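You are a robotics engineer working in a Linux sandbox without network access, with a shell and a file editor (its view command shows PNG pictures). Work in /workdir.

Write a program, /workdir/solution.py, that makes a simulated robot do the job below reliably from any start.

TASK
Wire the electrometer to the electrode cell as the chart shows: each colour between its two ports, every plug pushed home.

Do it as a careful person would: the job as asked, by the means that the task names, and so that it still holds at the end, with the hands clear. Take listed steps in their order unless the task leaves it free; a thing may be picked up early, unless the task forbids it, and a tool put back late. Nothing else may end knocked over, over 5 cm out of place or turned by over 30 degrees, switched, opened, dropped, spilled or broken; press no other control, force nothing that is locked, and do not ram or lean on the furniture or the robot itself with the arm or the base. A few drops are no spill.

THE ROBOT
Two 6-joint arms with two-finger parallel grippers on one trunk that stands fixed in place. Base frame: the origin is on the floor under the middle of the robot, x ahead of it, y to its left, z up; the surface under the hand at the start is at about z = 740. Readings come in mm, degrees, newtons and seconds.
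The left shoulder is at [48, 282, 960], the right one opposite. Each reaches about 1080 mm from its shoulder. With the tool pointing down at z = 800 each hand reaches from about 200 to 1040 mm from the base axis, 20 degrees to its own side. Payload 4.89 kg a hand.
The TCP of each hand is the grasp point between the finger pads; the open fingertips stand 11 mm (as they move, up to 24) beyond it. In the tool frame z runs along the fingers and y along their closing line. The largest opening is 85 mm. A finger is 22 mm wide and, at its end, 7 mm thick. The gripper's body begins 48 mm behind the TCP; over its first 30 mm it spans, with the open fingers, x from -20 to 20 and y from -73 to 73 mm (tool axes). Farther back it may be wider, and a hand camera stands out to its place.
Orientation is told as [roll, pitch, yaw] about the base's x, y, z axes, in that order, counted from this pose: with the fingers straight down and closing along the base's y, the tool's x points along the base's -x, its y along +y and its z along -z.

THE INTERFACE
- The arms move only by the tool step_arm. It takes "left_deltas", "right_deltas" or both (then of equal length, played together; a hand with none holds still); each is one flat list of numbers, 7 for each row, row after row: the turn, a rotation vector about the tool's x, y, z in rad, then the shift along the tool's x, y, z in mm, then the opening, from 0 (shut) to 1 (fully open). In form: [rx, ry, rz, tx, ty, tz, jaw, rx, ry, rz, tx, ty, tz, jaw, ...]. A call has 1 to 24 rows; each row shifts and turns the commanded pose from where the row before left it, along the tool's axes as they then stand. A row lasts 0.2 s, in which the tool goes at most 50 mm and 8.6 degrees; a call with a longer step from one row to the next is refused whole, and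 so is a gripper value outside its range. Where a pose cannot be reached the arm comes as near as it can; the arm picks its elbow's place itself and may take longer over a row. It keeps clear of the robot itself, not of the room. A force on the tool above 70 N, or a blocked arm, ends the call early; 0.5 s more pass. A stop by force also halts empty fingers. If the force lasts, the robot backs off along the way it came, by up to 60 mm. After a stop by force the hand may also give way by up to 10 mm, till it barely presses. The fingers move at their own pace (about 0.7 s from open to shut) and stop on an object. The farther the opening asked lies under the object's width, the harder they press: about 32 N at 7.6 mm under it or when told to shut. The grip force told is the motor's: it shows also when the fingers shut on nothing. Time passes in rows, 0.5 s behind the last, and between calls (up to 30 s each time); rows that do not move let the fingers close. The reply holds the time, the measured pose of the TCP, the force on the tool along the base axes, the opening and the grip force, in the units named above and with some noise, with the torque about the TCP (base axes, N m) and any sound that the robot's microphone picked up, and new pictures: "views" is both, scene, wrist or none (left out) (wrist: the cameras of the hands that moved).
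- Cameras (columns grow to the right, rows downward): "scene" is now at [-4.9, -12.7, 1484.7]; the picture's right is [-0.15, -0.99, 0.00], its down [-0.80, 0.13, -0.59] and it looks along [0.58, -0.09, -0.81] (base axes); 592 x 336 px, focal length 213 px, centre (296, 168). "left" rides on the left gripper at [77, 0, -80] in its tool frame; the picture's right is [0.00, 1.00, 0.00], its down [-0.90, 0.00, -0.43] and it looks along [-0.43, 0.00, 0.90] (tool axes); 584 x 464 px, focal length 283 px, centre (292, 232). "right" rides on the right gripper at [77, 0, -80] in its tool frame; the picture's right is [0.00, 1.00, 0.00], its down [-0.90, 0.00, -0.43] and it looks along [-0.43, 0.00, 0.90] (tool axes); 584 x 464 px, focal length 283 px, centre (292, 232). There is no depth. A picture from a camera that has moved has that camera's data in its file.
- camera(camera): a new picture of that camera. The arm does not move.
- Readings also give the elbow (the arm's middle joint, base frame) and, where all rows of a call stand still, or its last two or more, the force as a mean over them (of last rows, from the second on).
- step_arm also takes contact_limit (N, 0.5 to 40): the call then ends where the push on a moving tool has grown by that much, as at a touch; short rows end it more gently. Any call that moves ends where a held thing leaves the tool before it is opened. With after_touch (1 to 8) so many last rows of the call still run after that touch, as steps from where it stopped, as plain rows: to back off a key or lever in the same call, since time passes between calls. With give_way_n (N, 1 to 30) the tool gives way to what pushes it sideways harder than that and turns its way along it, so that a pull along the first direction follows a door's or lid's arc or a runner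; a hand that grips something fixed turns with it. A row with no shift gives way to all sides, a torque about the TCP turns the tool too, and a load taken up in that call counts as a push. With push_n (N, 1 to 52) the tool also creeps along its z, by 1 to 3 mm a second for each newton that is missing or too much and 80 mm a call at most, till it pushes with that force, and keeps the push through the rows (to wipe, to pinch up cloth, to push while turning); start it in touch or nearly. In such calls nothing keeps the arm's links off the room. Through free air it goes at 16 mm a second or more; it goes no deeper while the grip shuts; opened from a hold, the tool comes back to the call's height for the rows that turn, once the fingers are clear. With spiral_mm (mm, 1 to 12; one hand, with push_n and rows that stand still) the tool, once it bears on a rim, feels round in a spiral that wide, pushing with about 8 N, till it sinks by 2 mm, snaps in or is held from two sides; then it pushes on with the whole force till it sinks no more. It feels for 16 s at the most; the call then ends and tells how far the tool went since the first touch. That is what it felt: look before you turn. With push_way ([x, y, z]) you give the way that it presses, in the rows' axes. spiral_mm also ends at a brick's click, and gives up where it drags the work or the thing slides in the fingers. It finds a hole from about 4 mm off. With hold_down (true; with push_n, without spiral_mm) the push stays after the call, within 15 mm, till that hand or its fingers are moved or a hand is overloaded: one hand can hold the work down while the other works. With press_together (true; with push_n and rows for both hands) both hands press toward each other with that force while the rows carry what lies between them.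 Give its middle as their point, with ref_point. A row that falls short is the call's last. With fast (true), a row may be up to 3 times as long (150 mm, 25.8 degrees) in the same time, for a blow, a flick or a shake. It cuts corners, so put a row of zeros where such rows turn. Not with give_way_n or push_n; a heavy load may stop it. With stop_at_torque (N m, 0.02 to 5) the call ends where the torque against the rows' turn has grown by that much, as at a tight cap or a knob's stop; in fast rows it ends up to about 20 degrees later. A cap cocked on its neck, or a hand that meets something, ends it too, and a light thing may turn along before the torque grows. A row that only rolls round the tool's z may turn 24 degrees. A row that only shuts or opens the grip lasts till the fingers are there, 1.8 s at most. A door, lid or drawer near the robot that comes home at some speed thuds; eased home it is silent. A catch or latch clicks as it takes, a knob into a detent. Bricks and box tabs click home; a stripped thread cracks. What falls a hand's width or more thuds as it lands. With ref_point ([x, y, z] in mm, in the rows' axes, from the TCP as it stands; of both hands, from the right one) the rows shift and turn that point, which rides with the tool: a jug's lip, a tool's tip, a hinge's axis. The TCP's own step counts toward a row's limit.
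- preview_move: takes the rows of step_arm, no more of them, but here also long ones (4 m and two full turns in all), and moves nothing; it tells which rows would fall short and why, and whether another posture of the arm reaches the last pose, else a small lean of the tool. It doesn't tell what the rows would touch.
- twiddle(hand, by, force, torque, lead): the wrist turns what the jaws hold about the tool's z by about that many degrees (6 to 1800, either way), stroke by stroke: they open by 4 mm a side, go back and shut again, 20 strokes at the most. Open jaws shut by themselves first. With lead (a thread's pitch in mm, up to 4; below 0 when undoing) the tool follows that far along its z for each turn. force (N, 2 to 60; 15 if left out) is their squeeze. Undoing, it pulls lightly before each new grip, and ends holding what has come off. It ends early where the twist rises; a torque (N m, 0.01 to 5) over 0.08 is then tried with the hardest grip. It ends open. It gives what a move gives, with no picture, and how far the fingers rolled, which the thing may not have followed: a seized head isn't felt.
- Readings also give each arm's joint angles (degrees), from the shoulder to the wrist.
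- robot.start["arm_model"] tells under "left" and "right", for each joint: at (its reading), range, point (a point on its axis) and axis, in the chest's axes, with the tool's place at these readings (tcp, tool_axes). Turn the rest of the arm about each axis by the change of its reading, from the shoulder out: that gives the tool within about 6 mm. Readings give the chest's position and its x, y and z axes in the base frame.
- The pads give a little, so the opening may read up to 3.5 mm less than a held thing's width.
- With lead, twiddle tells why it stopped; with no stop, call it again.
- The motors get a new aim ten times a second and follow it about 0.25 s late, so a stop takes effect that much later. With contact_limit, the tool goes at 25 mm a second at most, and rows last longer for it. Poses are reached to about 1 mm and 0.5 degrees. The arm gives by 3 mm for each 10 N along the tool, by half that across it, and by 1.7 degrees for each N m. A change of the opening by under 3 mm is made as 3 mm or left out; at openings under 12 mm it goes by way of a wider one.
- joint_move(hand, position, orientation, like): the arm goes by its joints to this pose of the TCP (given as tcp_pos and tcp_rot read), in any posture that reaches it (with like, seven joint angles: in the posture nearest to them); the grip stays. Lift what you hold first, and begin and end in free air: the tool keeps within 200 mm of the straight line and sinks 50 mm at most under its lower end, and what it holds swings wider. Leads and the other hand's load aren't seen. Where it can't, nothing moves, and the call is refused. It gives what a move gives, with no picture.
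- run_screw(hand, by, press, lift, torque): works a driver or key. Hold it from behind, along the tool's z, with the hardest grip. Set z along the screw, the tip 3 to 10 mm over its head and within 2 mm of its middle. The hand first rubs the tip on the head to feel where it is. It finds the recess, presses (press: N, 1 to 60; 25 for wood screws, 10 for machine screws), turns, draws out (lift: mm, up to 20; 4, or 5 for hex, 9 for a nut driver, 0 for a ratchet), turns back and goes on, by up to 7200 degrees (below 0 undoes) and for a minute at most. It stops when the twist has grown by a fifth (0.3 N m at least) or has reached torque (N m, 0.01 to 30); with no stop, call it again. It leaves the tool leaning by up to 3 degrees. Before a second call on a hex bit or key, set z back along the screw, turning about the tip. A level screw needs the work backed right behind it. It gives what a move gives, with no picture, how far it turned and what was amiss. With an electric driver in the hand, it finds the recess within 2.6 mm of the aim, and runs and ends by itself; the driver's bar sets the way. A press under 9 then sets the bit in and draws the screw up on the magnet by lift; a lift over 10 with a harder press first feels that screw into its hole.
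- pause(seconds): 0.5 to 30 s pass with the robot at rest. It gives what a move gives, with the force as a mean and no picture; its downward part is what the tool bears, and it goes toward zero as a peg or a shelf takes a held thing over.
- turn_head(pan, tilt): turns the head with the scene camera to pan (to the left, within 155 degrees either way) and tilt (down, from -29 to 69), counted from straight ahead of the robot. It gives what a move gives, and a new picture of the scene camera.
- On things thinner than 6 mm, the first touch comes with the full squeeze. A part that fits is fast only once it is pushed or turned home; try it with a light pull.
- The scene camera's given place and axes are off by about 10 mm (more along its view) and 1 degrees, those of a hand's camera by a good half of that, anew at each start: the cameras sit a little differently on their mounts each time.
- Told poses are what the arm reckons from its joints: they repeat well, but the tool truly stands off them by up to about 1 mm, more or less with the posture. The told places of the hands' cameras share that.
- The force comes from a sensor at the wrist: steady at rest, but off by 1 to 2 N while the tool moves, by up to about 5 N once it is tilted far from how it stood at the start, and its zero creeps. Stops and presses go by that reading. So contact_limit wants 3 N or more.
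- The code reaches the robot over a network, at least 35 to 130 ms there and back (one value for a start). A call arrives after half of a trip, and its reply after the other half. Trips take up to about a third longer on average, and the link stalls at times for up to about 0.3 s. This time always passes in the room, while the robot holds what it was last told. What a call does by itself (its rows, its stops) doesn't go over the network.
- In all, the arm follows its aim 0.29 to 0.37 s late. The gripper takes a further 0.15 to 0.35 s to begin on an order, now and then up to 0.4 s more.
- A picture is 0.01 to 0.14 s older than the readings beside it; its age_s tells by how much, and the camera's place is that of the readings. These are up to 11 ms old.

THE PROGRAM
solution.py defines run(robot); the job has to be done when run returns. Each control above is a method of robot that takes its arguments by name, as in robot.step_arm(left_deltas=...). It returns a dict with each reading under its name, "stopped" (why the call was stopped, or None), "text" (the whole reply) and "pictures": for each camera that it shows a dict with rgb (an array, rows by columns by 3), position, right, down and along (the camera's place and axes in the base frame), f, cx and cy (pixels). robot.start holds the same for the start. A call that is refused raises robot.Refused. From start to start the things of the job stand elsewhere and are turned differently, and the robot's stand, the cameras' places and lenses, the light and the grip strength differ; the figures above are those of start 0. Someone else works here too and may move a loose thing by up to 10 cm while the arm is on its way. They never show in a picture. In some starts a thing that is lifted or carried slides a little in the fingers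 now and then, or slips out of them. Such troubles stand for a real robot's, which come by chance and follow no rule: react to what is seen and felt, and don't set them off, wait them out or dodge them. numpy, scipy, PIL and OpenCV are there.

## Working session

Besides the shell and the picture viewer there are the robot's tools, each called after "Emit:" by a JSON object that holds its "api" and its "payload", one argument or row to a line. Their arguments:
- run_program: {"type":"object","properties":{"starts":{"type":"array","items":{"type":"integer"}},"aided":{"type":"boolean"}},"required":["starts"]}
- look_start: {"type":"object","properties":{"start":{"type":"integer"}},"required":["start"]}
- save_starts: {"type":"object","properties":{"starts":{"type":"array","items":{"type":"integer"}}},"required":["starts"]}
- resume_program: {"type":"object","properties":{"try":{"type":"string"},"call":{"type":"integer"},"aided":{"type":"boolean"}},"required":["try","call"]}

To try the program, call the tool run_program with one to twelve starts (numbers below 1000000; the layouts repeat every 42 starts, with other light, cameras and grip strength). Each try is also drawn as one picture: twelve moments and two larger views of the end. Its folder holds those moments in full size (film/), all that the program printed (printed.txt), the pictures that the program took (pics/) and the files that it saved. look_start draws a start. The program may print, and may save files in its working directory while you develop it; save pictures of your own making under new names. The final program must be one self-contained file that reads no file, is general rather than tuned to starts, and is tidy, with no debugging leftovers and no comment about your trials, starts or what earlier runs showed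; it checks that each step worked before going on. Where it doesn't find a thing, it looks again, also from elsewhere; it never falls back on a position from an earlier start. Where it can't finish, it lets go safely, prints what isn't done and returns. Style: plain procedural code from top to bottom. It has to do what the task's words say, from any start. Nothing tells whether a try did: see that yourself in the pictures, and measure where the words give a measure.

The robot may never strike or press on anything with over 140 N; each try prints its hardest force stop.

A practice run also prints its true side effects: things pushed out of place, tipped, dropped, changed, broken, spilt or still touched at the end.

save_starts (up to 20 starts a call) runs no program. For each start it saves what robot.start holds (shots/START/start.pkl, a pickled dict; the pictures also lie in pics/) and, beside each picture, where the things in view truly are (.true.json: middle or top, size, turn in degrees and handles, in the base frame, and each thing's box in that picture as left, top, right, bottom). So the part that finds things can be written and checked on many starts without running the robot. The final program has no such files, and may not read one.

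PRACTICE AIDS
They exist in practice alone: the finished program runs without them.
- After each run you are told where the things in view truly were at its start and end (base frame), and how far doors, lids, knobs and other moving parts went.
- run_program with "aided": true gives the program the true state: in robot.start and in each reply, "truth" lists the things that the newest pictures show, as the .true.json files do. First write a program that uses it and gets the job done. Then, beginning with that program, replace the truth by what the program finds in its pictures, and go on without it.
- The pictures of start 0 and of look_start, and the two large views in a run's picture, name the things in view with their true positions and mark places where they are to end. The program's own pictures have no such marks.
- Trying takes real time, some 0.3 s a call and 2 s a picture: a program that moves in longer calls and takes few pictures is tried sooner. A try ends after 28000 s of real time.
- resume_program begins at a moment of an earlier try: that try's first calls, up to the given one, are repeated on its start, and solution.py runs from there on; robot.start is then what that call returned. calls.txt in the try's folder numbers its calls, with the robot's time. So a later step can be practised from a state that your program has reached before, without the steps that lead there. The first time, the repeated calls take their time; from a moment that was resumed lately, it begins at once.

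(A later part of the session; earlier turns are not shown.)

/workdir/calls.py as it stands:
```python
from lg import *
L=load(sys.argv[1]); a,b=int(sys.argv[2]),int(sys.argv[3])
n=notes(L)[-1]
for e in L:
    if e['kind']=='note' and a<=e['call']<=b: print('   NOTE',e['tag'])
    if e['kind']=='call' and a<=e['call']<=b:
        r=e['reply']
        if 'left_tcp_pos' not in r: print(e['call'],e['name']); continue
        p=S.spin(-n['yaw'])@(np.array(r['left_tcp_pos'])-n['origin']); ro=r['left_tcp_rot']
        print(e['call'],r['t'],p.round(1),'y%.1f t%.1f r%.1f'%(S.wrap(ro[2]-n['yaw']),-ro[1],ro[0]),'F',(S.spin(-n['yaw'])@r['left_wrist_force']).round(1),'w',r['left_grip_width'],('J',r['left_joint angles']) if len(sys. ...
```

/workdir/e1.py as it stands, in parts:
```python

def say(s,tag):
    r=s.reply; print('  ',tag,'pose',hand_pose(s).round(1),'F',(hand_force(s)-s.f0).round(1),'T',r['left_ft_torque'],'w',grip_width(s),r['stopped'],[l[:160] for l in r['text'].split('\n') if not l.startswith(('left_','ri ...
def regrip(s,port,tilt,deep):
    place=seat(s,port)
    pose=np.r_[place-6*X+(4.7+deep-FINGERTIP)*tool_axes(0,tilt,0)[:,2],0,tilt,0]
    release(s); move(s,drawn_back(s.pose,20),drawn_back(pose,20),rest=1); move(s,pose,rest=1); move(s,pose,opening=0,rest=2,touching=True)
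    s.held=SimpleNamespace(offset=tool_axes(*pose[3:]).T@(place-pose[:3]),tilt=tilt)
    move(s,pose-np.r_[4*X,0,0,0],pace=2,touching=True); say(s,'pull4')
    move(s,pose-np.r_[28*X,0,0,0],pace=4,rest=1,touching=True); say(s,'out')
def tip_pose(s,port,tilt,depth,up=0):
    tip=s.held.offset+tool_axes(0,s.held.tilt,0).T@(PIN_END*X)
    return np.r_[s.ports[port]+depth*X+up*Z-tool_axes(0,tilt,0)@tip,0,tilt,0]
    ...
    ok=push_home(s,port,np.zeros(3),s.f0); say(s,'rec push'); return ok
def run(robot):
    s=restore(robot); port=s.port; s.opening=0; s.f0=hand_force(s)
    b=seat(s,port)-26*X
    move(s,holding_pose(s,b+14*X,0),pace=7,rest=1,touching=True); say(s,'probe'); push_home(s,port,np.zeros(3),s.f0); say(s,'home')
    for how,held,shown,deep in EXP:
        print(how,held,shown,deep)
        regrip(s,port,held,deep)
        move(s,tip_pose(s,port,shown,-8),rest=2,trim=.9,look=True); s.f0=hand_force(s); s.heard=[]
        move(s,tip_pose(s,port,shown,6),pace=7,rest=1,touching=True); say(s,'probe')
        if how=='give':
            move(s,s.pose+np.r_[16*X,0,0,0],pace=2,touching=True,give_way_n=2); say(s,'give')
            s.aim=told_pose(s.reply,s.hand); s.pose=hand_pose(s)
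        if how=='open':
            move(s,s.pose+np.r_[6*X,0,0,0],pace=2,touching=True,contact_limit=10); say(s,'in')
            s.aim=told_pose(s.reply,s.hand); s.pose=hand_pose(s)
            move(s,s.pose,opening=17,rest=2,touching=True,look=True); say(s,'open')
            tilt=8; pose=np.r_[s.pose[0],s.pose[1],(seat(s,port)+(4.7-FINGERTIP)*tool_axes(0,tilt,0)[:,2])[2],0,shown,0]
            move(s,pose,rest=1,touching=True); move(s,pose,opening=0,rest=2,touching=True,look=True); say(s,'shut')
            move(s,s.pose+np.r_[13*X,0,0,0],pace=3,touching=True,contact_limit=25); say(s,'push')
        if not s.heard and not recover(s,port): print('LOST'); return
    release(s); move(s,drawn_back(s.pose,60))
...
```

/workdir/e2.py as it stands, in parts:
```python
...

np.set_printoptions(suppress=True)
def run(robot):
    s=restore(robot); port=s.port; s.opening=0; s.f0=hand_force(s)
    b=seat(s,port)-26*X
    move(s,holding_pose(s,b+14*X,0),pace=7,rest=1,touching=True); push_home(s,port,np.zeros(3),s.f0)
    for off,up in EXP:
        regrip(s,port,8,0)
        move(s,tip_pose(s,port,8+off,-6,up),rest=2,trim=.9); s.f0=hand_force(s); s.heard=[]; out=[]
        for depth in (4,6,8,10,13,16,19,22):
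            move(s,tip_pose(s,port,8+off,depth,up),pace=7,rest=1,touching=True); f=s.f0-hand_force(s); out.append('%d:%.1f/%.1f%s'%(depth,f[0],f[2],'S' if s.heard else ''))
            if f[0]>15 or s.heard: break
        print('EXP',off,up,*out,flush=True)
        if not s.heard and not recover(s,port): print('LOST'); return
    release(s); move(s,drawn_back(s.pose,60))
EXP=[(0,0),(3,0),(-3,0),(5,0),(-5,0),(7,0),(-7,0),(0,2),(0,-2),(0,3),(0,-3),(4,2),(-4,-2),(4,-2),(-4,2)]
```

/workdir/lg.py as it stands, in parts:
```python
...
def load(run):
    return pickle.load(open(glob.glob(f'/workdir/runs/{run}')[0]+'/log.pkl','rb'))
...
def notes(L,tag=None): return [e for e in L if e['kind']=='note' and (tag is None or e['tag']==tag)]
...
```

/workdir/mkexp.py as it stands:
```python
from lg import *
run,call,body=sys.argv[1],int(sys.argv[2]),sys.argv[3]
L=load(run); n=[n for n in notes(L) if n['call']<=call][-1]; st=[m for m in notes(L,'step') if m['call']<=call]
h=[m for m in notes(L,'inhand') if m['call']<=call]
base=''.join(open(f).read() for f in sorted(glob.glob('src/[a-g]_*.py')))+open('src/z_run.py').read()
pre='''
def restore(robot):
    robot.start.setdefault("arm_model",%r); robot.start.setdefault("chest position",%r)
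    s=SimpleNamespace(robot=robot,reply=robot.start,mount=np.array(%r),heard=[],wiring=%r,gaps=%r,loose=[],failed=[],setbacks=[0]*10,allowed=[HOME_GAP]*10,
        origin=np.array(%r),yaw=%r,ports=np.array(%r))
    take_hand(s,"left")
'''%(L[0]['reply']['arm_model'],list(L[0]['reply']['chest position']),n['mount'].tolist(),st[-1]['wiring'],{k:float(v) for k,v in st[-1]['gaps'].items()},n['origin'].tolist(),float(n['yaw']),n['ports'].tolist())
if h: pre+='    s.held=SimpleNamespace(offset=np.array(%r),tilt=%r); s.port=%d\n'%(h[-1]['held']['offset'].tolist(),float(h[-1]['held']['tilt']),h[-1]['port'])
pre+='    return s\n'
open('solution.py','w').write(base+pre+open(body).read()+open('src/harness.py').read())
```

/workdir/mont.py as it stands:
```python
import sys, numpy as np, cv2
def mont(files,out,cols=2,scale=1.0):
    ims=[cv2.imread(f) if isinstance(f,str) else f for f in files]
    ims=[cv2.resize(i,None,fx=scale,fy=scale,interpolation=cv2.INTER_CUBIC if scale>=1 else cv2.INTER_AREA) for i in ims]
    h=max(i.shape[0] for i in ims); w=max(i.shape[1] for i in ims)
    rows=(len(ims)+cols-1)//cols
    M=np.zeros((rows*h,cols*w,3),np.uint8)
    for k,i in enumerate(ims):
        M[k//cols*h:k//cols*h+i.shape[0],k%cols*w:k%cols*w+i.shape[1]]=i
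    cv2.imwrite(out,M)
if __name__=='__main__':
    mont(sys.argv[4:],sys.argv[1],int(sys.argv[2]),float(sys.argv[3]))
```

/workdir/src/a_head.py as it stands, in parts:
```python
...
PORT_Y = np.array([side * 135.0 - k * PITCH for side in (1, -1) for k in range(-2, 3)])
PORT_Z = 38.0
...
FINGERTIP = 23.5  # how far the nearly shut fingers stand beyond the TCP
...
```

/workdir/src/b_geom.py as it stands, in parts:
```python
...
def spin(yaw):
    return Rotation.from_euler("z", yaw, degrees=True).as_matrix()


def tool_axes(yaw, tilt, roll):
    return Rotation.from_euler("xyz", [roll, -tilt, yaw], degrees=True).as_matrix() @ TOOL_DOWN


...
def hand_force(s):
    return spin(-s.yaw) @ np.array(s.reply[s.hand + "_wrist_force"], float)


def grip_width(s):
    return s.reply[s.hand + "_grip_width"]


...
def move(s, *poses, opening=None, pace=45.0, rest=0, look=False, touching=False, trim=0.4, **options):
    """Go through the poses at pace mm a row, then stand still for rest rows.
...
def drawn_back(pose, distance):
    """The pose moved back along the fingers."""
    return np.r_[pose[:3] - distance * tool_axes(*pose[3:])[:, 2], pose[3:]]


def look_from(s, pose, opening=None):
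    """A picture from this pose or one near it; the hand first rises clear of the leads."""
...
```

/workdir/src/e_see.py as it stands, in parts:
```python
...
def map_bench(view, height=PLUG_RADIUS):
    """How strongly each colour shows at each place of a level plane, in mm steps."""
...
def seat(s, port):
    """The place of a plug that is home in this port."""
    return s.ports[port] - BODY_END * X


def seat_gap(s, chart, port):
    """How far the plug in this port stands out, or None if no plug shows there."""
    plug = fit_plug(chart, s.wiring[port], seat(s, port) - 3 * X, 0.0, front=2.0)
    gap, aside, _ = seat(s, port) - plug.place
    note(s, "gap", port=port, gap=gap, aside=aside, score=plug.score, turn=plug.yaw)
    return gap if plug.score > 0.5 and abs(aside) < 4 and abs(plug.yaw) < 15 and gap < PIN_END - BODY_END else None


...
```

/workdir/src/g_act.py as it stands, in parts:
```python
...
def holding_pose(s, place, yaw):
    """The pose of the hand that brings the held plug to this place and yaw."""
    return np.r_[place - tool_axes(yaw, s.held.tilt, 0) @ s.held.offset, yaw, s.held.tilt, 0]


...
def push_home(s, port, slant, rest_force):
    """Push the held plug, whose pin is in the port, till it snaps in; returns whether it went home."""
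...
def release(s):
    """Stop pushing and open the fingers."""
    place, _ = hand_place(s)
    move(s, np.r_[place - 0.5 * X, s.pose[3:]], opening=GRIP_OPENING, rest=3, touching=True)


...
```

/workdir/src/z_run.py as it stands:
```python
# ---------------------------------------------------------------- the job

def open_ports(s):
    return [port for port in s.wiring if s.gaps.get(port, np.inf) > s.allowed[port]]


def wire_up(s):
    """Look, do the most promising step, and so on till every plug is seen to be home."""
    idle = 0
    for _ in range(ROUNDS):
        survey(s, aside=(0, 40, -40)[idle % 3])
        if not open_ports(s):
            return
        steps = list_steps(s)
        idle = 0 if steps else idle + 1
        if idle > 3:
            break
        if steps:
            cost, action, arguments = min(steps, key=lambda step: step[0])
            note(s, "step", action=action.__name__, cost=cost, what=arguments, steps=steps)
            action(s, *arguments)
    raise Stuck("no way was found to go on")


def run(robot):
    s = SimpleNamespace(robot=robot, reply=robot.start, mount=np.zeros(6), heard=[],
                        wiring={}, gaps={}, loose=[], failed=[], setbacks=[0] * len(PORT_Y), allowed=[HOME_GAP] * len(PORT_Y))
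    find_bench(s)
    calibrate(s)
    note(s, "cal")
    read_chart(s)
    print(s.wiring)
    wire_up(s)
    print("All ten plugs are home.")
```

Emit:
{"api": "resume_program", "payload": {
  "try": "011_start20",
  "call": 21,
  "aided": true
}}

```text
start 20: the program ran to its end; ended at 435 s after 271 calls; force stops 0; side effects: none; picture: runs/013_start20/film.png
truly, at the start (base frame, mm): red test lead middle [670.0, 229.0, 739.0]; red plug middle [597.0, 86.0, 746.0], turned -33.0 degrees; red plug middle [567.0, 105.0, 746.0], turned -32.0 degrees; white test lead middle [445.0, -189.0, 743.0]; white plug middle [548.0, -66.0, 746.0], turned 124.0 degrees; white plug middle [573.0, -92.0, 746.0], turned 9.0 degrees; blue test lead middle [710.0, 115.0, 744.0]; blue plug middle [827.0, 230.0, 746.0], turned 132.0 degrees; blue plug middle [842.0, 202.0, 746.0], turned 132.0 degrees; green test lead middle [395.0, -98.0, 743.0]; green plug middle [518.0, 7.0, 746.0], turned 114.0 degrees; green plug middle [538.0, -23.0, 746.0], turned -1.0 degrees; yellow test lead middle [704.0, 103.0, 744.0]; yellow plug middle [669.0, -54.0, 746.0], turned 162.0 degrees; yellow plug middle [650.0, -48.0, 746.0], turned 161.0 degrees
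truly, at the end (base frame, mm): red test lead middle [669.0, 230.0, 738.0]; red plug middle [598.0, 85.0, 747.0], turned -33.0 degrees; white test lead middle [445.0, -189.0, 743.0]; white plug middle [548.0, -66.0, 746.0], turned 124.0 degrees; white plug middle [573.0, -92.0, 746.0], turned 9.0 degrees; blue test lead middle [710.0, 115.0, 744.0]; blue plug middle [827.0, 230.0, 747.0], turned 131.0 degrees; blue plug middle [842.0, 202.0, 747.0], turned 129.0 degrees; green test lead middle [621.0, 142.0, 743.0]; green plug middle [815.0, 94.0, 747.0], turned 75.0 degrees; green plug middle [610.0, -45.0, 747.0], turned 28.0 degrees; yellow test lead middle [704.0, 103.0, 744.0]; yellow plug middle [669.0, -54.0, 746.0], turned 163.0 degrees; yellow plug middle [650.0, -48.0, 747.0], turned 164.0 degrees; specimen carrier middle [1010.0, 282.0, 823.0], turned -135.0 degrees; carrier board middle [1006.0, 342.0, 759.0], turned -135.0 degrees
EXP 0 0 4:1.3/-0.3 6:3.3/-0.6 8:5.7/-1.3 10:2.9/-1.1 13:5.2/-1.2 16:11.0/-1.8 19:8.8/-0.9S
EXP 3 0 4:4.5/-0.7 6:3.0/-1.4 8:5.9/-2.3 10:9.1/-2.6 13:10.1/-2.5 16:16.7/-3.4
EXP -3 0 4:0.8/1.3 6:3.5/0.1 8:6.4/-0.1 10:3.9/0.2 13:9.3/-0.8 16:13.9/-1.8 19:9.5/0.2 22:14.6/0.3S
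EXP 5 0 4:1.3/-0.2 6:4.1/-0.1 8:7.0/-0.7 10:12.6/-1.3 13:14.4/-0.9 16:20.9/-2.4
EXP -5 0 4:0.4/0.2 6:4.6/-0.9 8:8.1/-0.9 10:12.1/-2.5 13:17.8/-3.4
EXP 7 0 4:0.8/0.1 6:5.9/-0.8 8:9.8/-1.8 10:12.7/-1.8 13:19.6/-4.3
EXP -7 0 4:3.3/-1.4 6:7.1/-1.4 8:11.3/-2.0 10:15.6/-2.6
EXP 0 2 4:3.0/2.8 6:4.3/2.3 8:5.5/2.4 10:3.3/2.5 13:5.5/2.1 16:11.2/2.1 19:16.5/1.3
EXP 0 -2 4:2.0/-1.2 6:5.0/-2.5 8:3.4/-2.9 10:3.4/-2.6 13:6.3/-2.9 16:12.8/-4.3 19:9.1/-2.7S
EXP 0 3 4:2.8/3.5 6:3.5/3.7 8:5.7/3.3 10:4.4/4.1 13:6.2/3.7 16:13.7/2.5 19:21.1/1.8
EXP 0 -3 4:0.3/-0.2 6:-0.0/0.2 8:0.2/0.2 10:-0.0/0.1 13:0.1/0.4 16:0.4/0.3 19:0.6/0.6 22:0.3/0.3
EXP 4 2 4:0.7/0.3 6:0.1/0.1 8:0.3/0.1 10:0.3/0.1 13:0.3/0.3 16:0.0/-0.1 19:0.4/0.2 22:0.1/0.3
EXP -4 -2 4:0.6/0.4 6:0.5/0.6 8:0.4/0.3 10:0.1/0.1 13:0.1/0.4 16:-0.1/0.2 19:0.4/0.1 22:0.4/0.1
EXP 4 -2 4:0.7/-0.2 6:0.5/-0.2 8:0.4/-0.1 10:0.3/-0.2 13:0.5/-0.2 16:-0.1/-0.2 19:0.2/-0.3 22:0.3/-0.2
EXP -4 2 4:0.0/0.2 6:-0.1/-0.2 8:-0.1/-0.1 10:-0.1/-0.1 13:0.4/0.1 16:0.1/0.0 19:-0.1/0.1 22:-0.1/-0.1
real 693 cpu 3
```

```bash
cd /workdir && cut -c1-120 runs/013_start20/notes.txt; python3 - <<'EOF'
from lg import *
L=load('013_start20'); n=notes(L)[-1]
for e in L:
    if e['kind']=='call' and 158<=e['call']<=186:
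        r=e['reply']; p=S.spin(-n['yaw'])@(np.array(r['left_tcp_pos'])-n['origin'])
        print(e['call'],p.round(1),(S.spin(-n['yaw'])@r['left_wrist_force']).round(1),r['left_grip_width'],[l for l in r['text'].split('\n') if l.startswith('heard')])
EOF
```

```text
2 t70 push gap=0.14 force=[-15.5, -0.6, 2.3] heard=(heard: snap)
33 t111 push gap=-0.98 force=[-12.9, 2.5, 1.2] heard=(heard: snap)
65 t155 push gap=0.08 force=[-16.5, -0.6, 1.7] heard=(heard: snap)
81 t177 push gap=-1.26 force=[-11.9, 0.6, 3.2] heard=(heard: snap)
97 t199 push gap=-0.55 force=[-13.2, 0.9, 2.3] heard=(heard: snap)
112 t220 push gap=0.37 force=[-17.3, 0.0, 2.4] heard=(heard: snap)
130 t246 push gap=-0.34 force=[-12.2, 1.9, 4.1] heard=(heard: snap)
162 t289 push gap=3.83 force=[-25.2, 0.4, 1.1] heard=()
163 t290 push gap=-1.40 force=[-20.6, 0.6, -0.3] heard=()
164 t291 push gap=-4.51 force=[-20.2, 0.6, 0.1] heard=()
183 t317 push gap=-4.23 force=[0.0, 0.3, -0.2] heard=()
184 t318 push gap=-7.06 force=[0.1, -0.0, -0.6] heard=()
185 t319 push gap=-10.31 force=[-0.1, 0.4, -0.3] heard=()
204 t345 push gap=-4.44 force=[-0.2, -0.4, 0.0] heard=()
205 t346 push gap=-7.55 force=[0.1, -0.5, 0.2] heard=()
206 t347 push gap=-10.45 force=[0.1, -0.4, -0.1] heard=()
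225 t374 push gap=-4.44 force=[-0.2, -0.4, -0.4] heard=()
226 t375 push gap=-7.41 force=[0.1, -0.4, 0.0] heard=()
227 t376 push gap=-10.10 force=[-0.4, -0.1, 0.1] heard=()
246 t402 push gap=-4.02 force=[-0.1, 0.3, -0.2] heard=()
247 t403 push gap=-7.27 force=[-0.6, -0.1, 0.1] heard=()
248 t404 push gap=-10.45 force=[-0.3, 0.0, -0.1] heard=()
267 t430 push gap=-4.02 force=[0.0, 0.0, 0.1] heard=()
268 t431 push gap=-7.34 force=[-0.1, 0.0, 0.1] heard=()
269 t432 push gap=-10.03 force=[0.1, 0.4, 0.1] heard=()
158 [-29.3 221.7  58.3] [-21.1  -0.6  -1.8] 12.8 []
159 [-48.6 221.3  59.2] [0.5 0.1 0.4] 12.8 []
160 [-50.9 221.8  56.3] [ 0.3 -0.3  0.2] 12.8 []
161 [-42.1 221.   56.8] [-18.1  -1.3   3.3] 12.8 []
162 [-28.5 221.4  55.2] [-25.2  -0.1   1.1] 12.8 []
163 [-23.3 221.3  55.1] [-20.6   0.2  -0.3] 12.8 []
164 [-20.1 221.3  55.3] [-20.2   0.1   0.1] 12.8 []
165 [-19.5 220.9  54.9] [ 0.4 -0.2  0.4] 20.8 []
166 [-27.  220.9  76.8] [ 0.4 -0.1 -0.5] 20.8 []
167 [-24.7 220.8  56.6] [ 0.1 -0.4  0.3] 20.8 []
168 [-24.7 220.8  56.6] [ 0.1 -0.4  0.4] 0.0 []
169 [-28.1 221.3  56.6] [ 0.5 -0.2  0.3] 0.0 []
170 [-52.7 221.   56.8] [ 0.6 -0.1  0.4] 0.0 []
171 [-49.2 220.3  53.9] [-0.1 -0.5  0.4] 0.0 []
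172 [-38.5 221.4  53.8] [-0.4 -0.5  0.6] 0.0 []
173 [-36.3 221.   53.9] [-0.1 -0.1  0.2] 0.0 []
174 [-34.2 221.8  53.9] [-0.3 -0.1  0.2] 0.0 []
175 [-32.1 221.3  54.1] [-0.1 -0.4  0.3] 0.0 []
176 [-29.2 221.4  53.9] [-0.2 -0.1  0. ] 0.0 []
177 [-26.4 221.7  53.9] [-0.4 -0.4  0.1] 0.0 []
178 [-23.3 221.5  53.6] [-0.6 -0.1 -0.2] 0.0 []
179 [-19.9 221.9  54. ] [-0.4  0.1  0.1] 0.0 []
180 [-45.1 221.9  53.9] [ 0.6 -0.1  0. ] 0.0 []
181 [-50.1 222.   56.7] [ 0.3 -0.3  0. ] 0.0 []
182 [-36.8 221.   56.8] [-0.6 -0.2  0.2] 0.0 []
183 [-20.4 220.8  56.8] [-0.1 -0.2  0.2] 0.0 []
184 [-17.6 221.1  56.7] [ 0.1 -0.5 -0.2] 0.0 []
185 [-14.3 220.5  56.7] [-0.2 -0.1  0.1] 0.0 []
186 [-14.3 220.5  56.7] [-0.5  0.1  0.1] 20.8 []
```

```bash
cd /workdir && python3 - <<'EOF'
t=open('e1.py').read()
t=t[:t.index('def run(robot)')]+'''
np.set_printoptions(suppress=True)
def run(robot):
    s=restore(robot); port=s.port; s.opening=0; s.f0=hand_force(s)
    b=seat(s,port)-26*X
    move(s,holding_pose(s,b+14*X,0),pace=7,rest=1,touching=True); push_home(s,port,np.zeros(3),s.f0)
    for held,shown,deep,depth in EXP:
        regrip(s,port,held,deep)
        move(s,tip_pose(s,port,shown,-6),rest=2,trim=.9); s.f0=hand_force(s); s.heard=[]
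        move(s,tip_pose(s,port,shown,depth),pace=5,rest=1,touching=True); print('EXP',held,shown,depth,'F %.1f'%(s.f0-hand_force(s))[0])
        release(s)
        gap=seat_gap(s,map_bench(look_from(s,[5,PORT_Y[port],150,0,0,0]),PORT_Z),port); print('   gap',gap)
        if gap is None: print('LOST'); return
        pose=np.r_[seat(s,port)-(gap+30)*X+(9-FINGERTIP)*-Z,0,0,0]
        move(s,drawn_back(pose,40),pose,rest=1); move(s,pose,opening=0,rest=2,touching=True,look=True); s.f0=hand_force(s); out=['w%.1f'%grip_width(s)]
        for d in np.arange(4,gap+16,3):
            move(s,pose+np.r_[d*X,0,0,0],pace=7,rest=1,touching=True); f=s.f0-hand_force(s); out.append('%d:%.1f/%.1f/w%.1f%s'%(d,f[0],f[2],grip_width(s),'S' if s.heard else ''))
            if f[0]>30 or s.heard: break
        print('   ',*out,flush=True)
        if not s.heard: print('NO SNAP'); return
    release(s); move(s,drawn_back(s.pose,60))
EXP=[(8,8,0,14),(8,8,0,10),(0,8,0,12),(12,0,4,12),(22,0,8,11),(8,8,0,6),(12,0,4,7)]
'''
t=t.replace("def say(s,tag):\n","def say(s,tag):\n    return\n")
open('e3.py','w').write(t)
EOF
python3 mkexp.py 011_start20 21 e3.py
```

```text
(no output)
```

Emit:
{"api": "resume_program", "payload": {
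  "try": "011_start20",
  "call": 21,
  "aided": true
}}

```text
start 20: the program ran to its end; ended at 117 s after 35 calls; force stops 0; side effects: rw green lead a is still touched; picture: runs/014_start20/film.png
truly, at the start (base frame, mm): red test lead middle [670.0, 229.0, 739.0]; red plug middle [597.0, 86.0, 746.0], turned -33.0 degrees; red plug middle [567.0, 105.0, 746.0], turned -32.0 degrees; white test lead middle [445.0, -189.0, 743.0]; white plug middle [548.0, -66.0, 746.0], turned 124.0 degrees; white plug middle [573.0, -92.0, 746.0], turned 9.0 degrees; blue test lead middle [710.0, 115.0, 744.0]; blue plug middle [827.0, 230.0, 746.0], turned 132.0 degrees; blue plug middle [842.0, 202.0, 746.0], turned 132.0 degrees; green test lead middle [395.0, -98.0, 743.0]; green plug middle [518.0, 7.0, 746.0], turned 114.0 degrees; green plug middle [538.0, -23.0, 746.0], turned -1.0 degrees; yellow test lead middle [704.0, 103.0, 744.0]; yellow plug middle [669.0, -54.0, 746.0], turned 162.0 degrees; yellow plug middle [650.0, -48.0, 746.0], turned 161.0 degrees
truly, at the end (base frame, mm): red test lead middle [669.0, 230.0, 739.0]; red plug middle [598.0, 85.0, 747.0], turned -33.0 degrees; white test lead middle [445.0, -189.0, 743.0]; white plug middle [548.0, -66.0, 746.0], turned 124.0 degrees; white plug middle [573.0, -92.0, 746.0], turned 9.0 degrees; blue test lead middle [710.0, 115.0, 744.0]; blue plug middle [827.0, 230.0, 746.0], turned 132.0 degrees; blue plug middle [842.0, 202.0, 746.0], turned 132.0 degrees; green test lead middle [628.0, 139.0, 748.0]; green plug middle [823.0, 87.0, 777.0], turned -104.0 degrees; green plug middle [609.0, -47.0, 747.0], turned 28.0 degrees; yellow test lead middle [704.0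, 103.0, 744.0]; yellow plug middle [669.0, -54.0, 746.0], turned 162.0 degrees; yellow plug middle [650.0, -48.0, 746.0], turned 162.0 degrees; carrier board middle [1006.0, 342.0, 759.0], turned -135.0 degrees
EXP 8 8 14 F 7.3
   gap 4.193399005954031
    w8.0 4:11.0/-1.3/w8.0 7:16.7/-1.5/w8.0 10:24.6/-3.5/w8.0 13:18.7/-1.6/w8.0S
EXP 8 8 10 F 2.5
   gap 7.375167397646511
    w7.6 4:8.1/-1.3/w7.6 7:15.3/-2.8/w7.6 10:24.5/-3.3/w7.6 13:27.4/-2.9/w8.0 16:37.3/-4.4/w8.0
NO SNAP
real 148 cpu 2
```

```bash
cd /workdir && ls runs/014_start20/pics; python3 - <<'EOF'
import cv2,glob
from mont import mont
ims=[cv2.resize(cv2.imread(f)[130:420,212:372],None,fx=2,fy=2) for f in sorted(glob.glob('runs/014_start20/pics/*left.png'))[-4:]]
mont(ims,'v/a.png',4,1)
EOF
python3 calls.py 014_start20 8 35 | cut -c1-130
```

```text
032_left.json
032_left.png
047_left.json
047_left.png
050_left.json
050_left.png
067_left.json
067_left.png
070_left.json
070_left.png
8 78.8 [-52.8 221.5  57. ] y0.5 t8.0 r-0.1 F [ 0.3 -0.7  0.3] w 12.8  ['heard: pop']
9 80.1 [-49.3 220.8  56.8] y0.5 t8.0 r-0.1 F [-0.1 -0.2  0.5] w 12.8  
10 81.9 [-30.  221.5  56.8] y0.1 t7.7 r-0.1 F [-7.4  0.9  1.9] w 12.8  
11 83.4 [-30.  221.6  56.9] y-0.3 t7.7 r-0.1 F [-0.6 -0.3  0.7] w 20.8  
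12 85.0 [  5.5 220.7 150.3] y-0.3 t-0.2 r0.2 F [-0.2 -0.2 -0.4] w 20.8  
   NOTE gap
13 86.8 [-49.6 220.8  52.4] y-0.3 t-0.2 r0.2 F [ 0.1 -0.1  0.7] w 20.8  
14 88.2 [-49.6 220.8  52.5] y0.1 t0.2 r-0.1 F [ 0.6 -0.9  0.7] w 8.0  
15 89.3 [-49.4 221.3  51.9] y0.2 t-0.2 r-0.1 F [-10.4  -0.2   2. ] w 8.0  
16 90.5 [-48.4 221.5  51.7] y0.2 t-0.6 r-0.2 F [-16.1  -1.2   2.2] w 8.0  
17 91.7 [-47.3 222.1  51.8] y0.2 t-0.9 r-0.2 F [-24.   -1.5   4.2] w 8.0  
18 92.8 [-42.4 221.8  52.5] y0.2 t-0.6 r-0.1 F [-18.1  -1.1   2.3] w 8.0  ['heard: snap']
19 94.4 [-42.8 221.6  52.6] y0.2 t0.1 r-0.1 F [-0.1 -0.4  0.4] w 20.8  
20 96.0 [-27.5 221.1  76.6] y0.2 t8.0 r0.0 F [0.1 0.3 0.6] w 20.8  
21 97.1 [-24.  221.   56.5] y0.2 t7.9 r0.0 F [ 0.4 -0.1  0.7] w 20.8  
22 98.5 [-24.4 221.1  56.6] y0.3 t8.1 r0.0 F [3.6 1.1 0.7] w 12.8  
23 99.7 [-26.4 221.3  56.1] y0.3 t8.3 r0.1 F [9.3 1.8 0.7] w 12.8  
24 101.8 [-52.7 220.6  57.1] y-0.1 t8.1 r0.1 F [ 0.6 -0.1  0. ] w 12.8  ['heard: pop']
25 103.2 [-49.  221.1  56.7] y-0.1 t8.1 r0.1 F [-0.4 -0.2  0.8] w 12.8  
26 104.9 [-32.9 221.3  56.5] y-0.0 t8.0 r0.1 F [-2.8  1.4  0.6] w 12.8  
27 106.7 [-32.9 221.4  56.6] y0.1 t7.7 r-0.3 F [ 0.1 -0.4  0.5] w 21.6  
28 108.2 [  5.  221.2 150.2] y0.1 t-0.0 r-0.2 F [-0.  -0.1  0. ] w 21.6  
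   NOTE gap
29 110.0 [-53.4 220.3  52.4] y0.1 t0.1 r-0.3 F [ 0.1 -0.   0.2] w 21.6  
30 111.4 [-53.2 220.3  52.4] y-0.0 t0.1 r-0.3 F [ 0.1 -0.2  0.1] w 7.6  
31 112.6 [-51.4 221.4  52.3] y-0.0 t-0.2 r0.0 F [-8.1 -0.7  1.4] w 7.6  
32 113.7 [-51.2 221.8  51.9] y-0.0 t-0.6 r0.1 F [-15.3  -1.3   2.9] w 7.6  
33 114.9 [-50.8 222.   51.6] y0.1 t-1.1 r0.1 F [-24.4  -0.3   3.4] w 7.6  
34 116.0 [-48.8 222.   51.7] y0.1 t-1.2 r0.0 F [-27.4  -1.3   3. ] w 8.0  
35 117.2 [-48.4 222.2  51.6] y0.1 t-1.6 r-0.1 F [-37.2  -3.    4.5] w 8.0  
```

View /workdir/v/a.png

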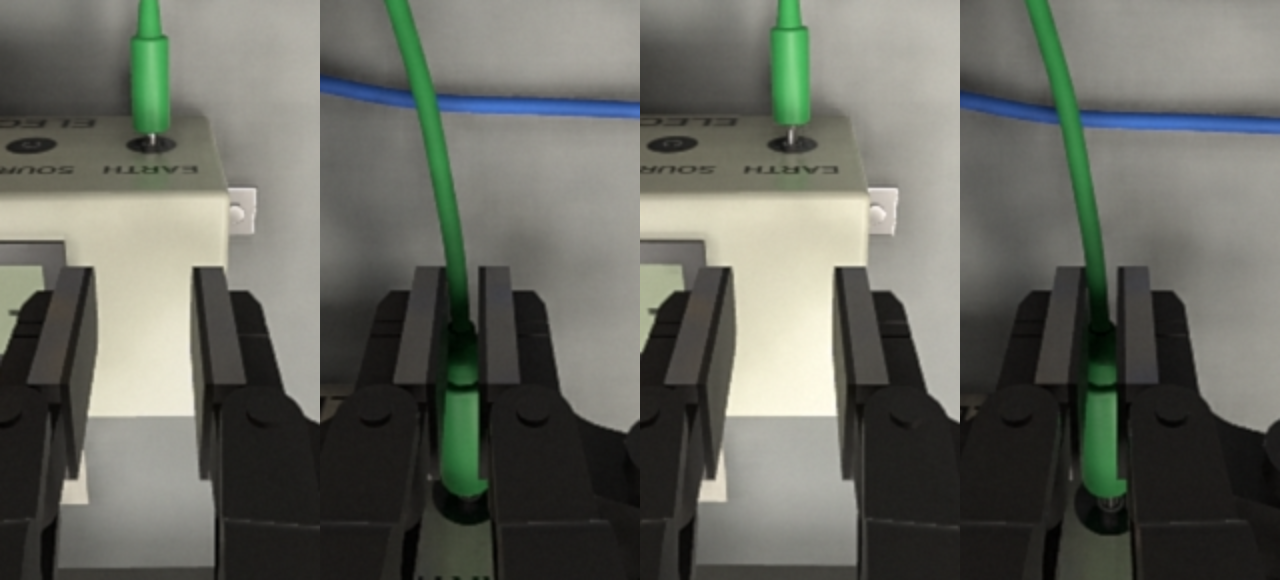

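```bash
cd /workdir && python3 - <<'EOF'
t=open('e1.py').read()
t=t[:t.index('def run(robot)')]+'''
np.set_printoptions(suppress=True)
def rocked(pose,pivot,turn):
    R=tool_axes(0,pose[4]+turn,0)@tool_axes(0,pose[4],0).T
    return np.r_[pivot+R@(pose[:3]-pivot),0,pose[4]+turn,0]
def run(robot):
    s=restore(robot); port=s.port; s.opening=0; s.f0=hand_force(s)
    b=seat(s,port)-26*X
    move(s,holding_pose(s,b+14*X,0),pace=7,rest=1,touching=True); push_home(s,port,np.zeros(3),s.f0)
    for how,held,shown,deep,turns in EXP:
        regrip(s,port,held,deep)
        move(s,tip_pose(s,port,shown,-6),rest=2,trim=.9); s.f0=hand_force(s); s.heard=[]
        start=tip_pose(s,port,shown,9)
        move(s,start,pace=5,rest=1,touching=True); print('EXP',how,held,shown,'F %.1f'%(s.f0-hand_force(s))[0])
        if how=='rock':
            out=[]
            for turn in turns:
                pose=rocked(start,s.ports[port]+5*X,turn)
                move(s,pose,pace=5,rest=1,touching=True); f=s.f0-hand_force(s); out.append('%d:%.1f/%.1f/T%.2f'%(turn,f[0],f[2],(spin(-s.yaw)@s.reply['left_ft_torque'])[1]))
                if f[0]<5.5: break
            for d in (4,8,12,15):
                move(s,pose+np.r_[d*X,0,0,0],pace=7,rest=1,touching=True); f=s.f0-hand_force(s); out.append('+%d:%.1f/%.1f%s'%(d,f[0],f[2],'S' if s.heard else ''))
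                if f[0]>20 or s.heard: break
            print('   ',*out,flush=True)
        for k in range(3):
            if any('snap' in h for h in s.heard): break
            release(s)
            gap=seat_gap(s,map_bench(look_from(s,[5,PORT_Y[port],150,0,0,0]),PORT_Z),port); print('   gap',gap)
            if gap is None: print('LOST'); return
            place=seat(s,port)-gap*X
            pose=np.r_[place-6*X+(5-FINGERTIP)*tool_axes(0,8,0)[:,2],0,8,0]
            move(s,drawn_back(pose,40),pose,rest=1); move(s,pose,opening=0,rest=2,touching=True,look=True); s.f0=hand_force(s); out=['w%.1f'%grip_width(s)]
            for d in np.arange(3,gap+10,3):
                move(s,pose+np.r_[d*X,0,0,0],pace=7,rest=1,touching=True); f=s.f0-hand_force(s); out.append('%d:%.1f/%.1f%s'%(d,f[0],f[2],'S' if s.heard else ''))
                if f[0]>17 or s.heard: break
            print('   ',*out,flush=True)
        if not s.heard: print('NO SNAP'); return
    release(s); move(s,drawn_back(s.pose,60))
EXP=[('rock',0,8,0,[-4,-8,-12]),('rock',12,0,4,[4,8,12,16]),('rock',22,0,8,[4,8,12,16,20,24,28]),('rock',0,8,0,[4,8,12,16,8,0,-4,-8,-12]),('rock',12,0,4,[-4,-8,0,4,8,12,16]),('open',0,8,0,0),('open',12,0,4,0),('open',22,0,8,0)]
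'''
t=t.replace("def say(s,tag):\n","def say(s,tag):\n    return\n")
open('e4.py','w').write(t)
EOF
python3 mkexp.py 011_start20 21 e4.py
```

```text
(no output)
```

Emit:
{"api": "resume_program", "payload": {
  "try": "011_start20",
  "call": 21,
  "aided": true
}}

```text
start 20: the program ran to its end; ended at 300 s after 168 calls; force stops 0; side effects: none; picture: runs/015_start20/film.png
truly, at the start (base frame, mm): red test lead middle [670.0, 229.0, 739.0]; red plug middle [597.0, 86.0, 746.0], turned -33.0 degrees; red plug middle [567.0, 105.0, 746.0], turned -32.0 degrees; white test lead middle [445.0, -189.0, 743.0]; white plug middle [548.0, -66.0, 746.0], turned 124.0 degrees; white plug middle [573.0, -92.0, 746.0], turned 9.0 degrees; blue test lead middle [710.0, 115.0, 744.0]; blue plug middle [827.0, 230.0, 746.0], turned 132.0 degrees; blue plug middle [842.0, 202.0, 746.0], turned 132.0 degrees; green test lead middle [395.0, -98.0, 743.0]; green plug middle [518.0, 7.0, 746.0], turned 114.0 degrees; green plug middle [538.0, -23.0, 746.0], turned -1.0 degrees; yellow test lead middle [704.0, 103.0, 744.0]; yellow plug middle [669.0, -54.0, 746.0], turned 162.0 degrees; yellow plug middle [650.0, -48.0, 746.0], turned 161.0 degrees
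truly, at the end (base frame, mm): red test lead middle [669.0, 230.0, 738.0]; red plug middle [597.0, 86.0, 746.0], turned -33.0 degrees; white test lead middle [445.0, -189.0, 743.0]; white plug middle [548.0, -66.0, 746.0], turned 124.0 degrees; white plug middle [573.0, -92.0, 746.0], turned 9.0 degrees; blue test lead middle [710.0, 115.0, 744.0]; blue plug middle [827.0, 230.0, 747.0], turned 130.0 degrees; blue plug middle [842.0, 202.0, 747.0], turned 129.0 degrees; green test lead middle [621.0, 143.0, 743.0]; green plug middle [814.0, 96.0, 747.0], turned 86.0 degrees; green plug middle [610.0, -45.0, 747.0], turned 28.0 degrees; yellow test lead middle [704.0, 103.0, 744.0]; yellow plug middle [669.0, -54.0, 747.0], turned 166.0 degrees; yellow plug middle [650.0, -48.0, 747.0], turned 164.0 degrees; carrier board middle [1006.0, 342.0, 759.0], turned -135.0 degrees
EXP rock 0 8 F 14.2
    -4:10.7/-0.9/T0.10 -8:2.3/0.8/T0.01 +4:4.9/-0.1 +8:12.8/-0.8 +12:11.0/-0.5S
EXP rock 12 0 F 15.8
    4:12.5/-2.4/T0.17 8:4.9/-1.4/T0.06 +4:10.9/-0.7 +8:22.0/-2.7
   gap 5.772314760049198
    w12.8 3:5.4/0.1 6:11.6/-0.8 9:10.3/-1.2 12:14.3/-2.2S
EXP rock 22 0 F 15.4
    4:17.6/-3.1/T0.35 8:16.9/-3.4/T0.23 12:12.8/-1.7/T0.28 16:10.3/-1.7/T0.21 20:3.7/0.2/T0.16 +4:6.6/-0.6 +8:16.7/-2.6 +12:24.3/-2.3
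   gap 2.6467201481449045
    w12.8 3:12.7/-1.6 6:9.0/-1.5S
EXP rock 0 8 F 11.7
    4:11.5/-2.2/T0.16 8:12.7/-2.5/T0.19 12:12.0/-3.2/T0.23 16:11.3/-2.3/T0.38 8:12.2/-0.1/T0.16 0:11.7/0.3/T0.15 -4:11.5/0.5/T0.12 -8:7.2/0.8/T0.13 -12:5.0/1.3/T0.17 +4:3.0/2.1 +8:10.6/0.5 +12:9.3/1.0S
EXP rock 12 0 F 13.8
    -4:13.5/-1.3/T0.21 -8:12.0/-0.2/T0.16 0:11.7/-0.9/T0.28 4:11.9/-1.8/T0.21 8:6.2/-0.4/T0.16 12:3.9/0.2/T0.13 +4:2.8/1.1 +8:10.3/-1.4 +12:8.7/-0.1S
EXP open 0 8 F 13.6
   gap 12.42465678540173
    w12.8 3:6.1/-1.4 6:11.5/-2.7 9:14.6/-3.0 12:22.3/-5.1
   gap 8.778281300863679
    w12.8 3:2.3/-0.1 6:8.2/-0.7 9:13.2/-1.0 12:19.4/-3.9
   gap 3.024785899719575
    w12.8 3:11.9/-1.6 6:8.7/-0.5S
EXP open 12 0 F 12.3
   gap 14.608108588338848
    w0.0 3:0.1/0.3 6:0.4/0.1 9:0.6/0.0 12:0.3/0.3 15:0.4/0.3 18:0.1/0.1 21:0.3/0.3 24:0.4/0.3
   gap 14.991135110706633
    w0.0 3:0.1/0.2 6:0.4/0.2 9:0.4/-0.1 12:0.4/-0.2 15:0.1/0.3 18:0.4/0.1 21:0.3/0.3 24:0.2/0.3
   gap 14.830281186983864
    w0.0 3:0.6/0.6 6:0.8/0.2 9:1.0/0.3 12:0.6/0.3 15:0.7/0.2 18:0.3/0.3 21:0.4/0.3 24:0.3/0.2
NO SNAP
real 462 cpu 4
```

```bash
cd /workdir && python3 - <<'EOF'
from lg import *
import collections
for r in ('010_start3','011_start27','011_start25','011_start20'):
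    L=load(r); g=np.array([(n['gap'],n['aside'],n['score'],n['turn'],n['port']) for n in notes(L,'gap')])
    ok=g[:,2]>.5
    print(r,len(g),'bad score',(~ok).sum(),'gap pct',np.percentile(g[ok,0],[0,5,50,95,99,100]).round(1),'aside',np.abs(g[ok,1]).max().round(1),'score',np.percentile(g[:,2],[1,5,50]).round(2))
    print('   per port',[np.median(g[ok&(g[:,4]==p),0]).round(1) for p in range(10) if (ok&(g[:,4]==p)).any()])
    print('   ',collections.Counter(l for e in L if e['kind']=='call' for l in e['reply']['text'].split('\n') if l.startswith('heard')))
    F=[(np.linalg.norm(e['reply']['left_wrist_force']).round(),e['call']) for e in L if e['kind']=='call' and e['reply'].get('left_grip_width',99)<14 and 'contact_limit' not in e['args'] and len(e['args'].get('left_deltas',[]))>7*7]
    print('   carry forces',sorted(F)[-4:])
EOF
```

```text
010_start3 245 bad score 1 gap pct [-2.  -1.3  3.5 12.6 13.8 14.9] aside 1.1 score [0.82 0.83 0.98]
   per port [np.float64(1.6), np.float64(1.2), np.float64(2.1), np.float64(5.7), np.float64(0.3), np.float64(0.7), np.float64(2.5), np.float64(0.9), np.float64(2.0), np.float64(6.8)]
    Counter({'heard: snap': 10})
   carry forces [(np.float64(1.0), 277), (np.float64(1.0), 332), (np.float64(1.0), 347), (np.float64(1.0), 363)]
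011_start27 243 bad score 2 gap pct [-2.7 -2.3 -1.3 -0.4 -0.2 18.9] aside 9.5 score [0.9  0.96 0.98]
   per port [np.float64(-1.7), np.float64(-0.6), np.float64(-1.1), np.float64(-1.5), np.float64(-1.3), np.float64(-1.4), np.float64(-1.6), np.float64(-0.5), np.float64(15.9), np.float64(-2.2)]
    Counter({'heard: snap': 10})
   carry forces [(np.float64(2.0), 256), (np.float64(6.0), 269), (np.float64(8.0), 294), (np.float64(9.0), 163)]
011_start25 221 bad score 0 gap pct [-3.3 -2.8 -2.  -1.  -0.8 10.8] aside 8.1 score [0.91 0.92 0.95]
   per port [np.float64(-2.1), np.float64(-1.7), np.float64(-1.4), np.float64(-1.9), np.float64(-2.0), np.float64(-2.2), np.float64(-1.5), np.float64(-1.2), np.float64(-1.9), np.float64(-2.8)]
    Counter({'heard: snap': 10})
   carry forces [(np.float64(1.0), 294), (np.float64(1.0), 303), (np.float64(1.0), 321), (np.float64(1.0), 329)]
011_start20 170 bad score 0 gap pct [-3.  -2.3 -1.7 -1.2 -1.1 -1.1] aside 0.9 score [0.91 0.92 0.96]
   per port [np.float64(-2.0), np.float64(-1.3), np.float64(-1.6), np.float64(-1.8), np.float64(-1.6), np.float64(-1.5), np.float64(-1.6), np.float64(-1.4), np.float64(-1.6), np.float64(-2.3)]
    Counter({'heard: snap': 10})
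   carry forces [(np.float64(1.0), 161), (np.float64(1.0), 189), (np.float64(1.0), 197), (np.float64(1.0), 216)]
```

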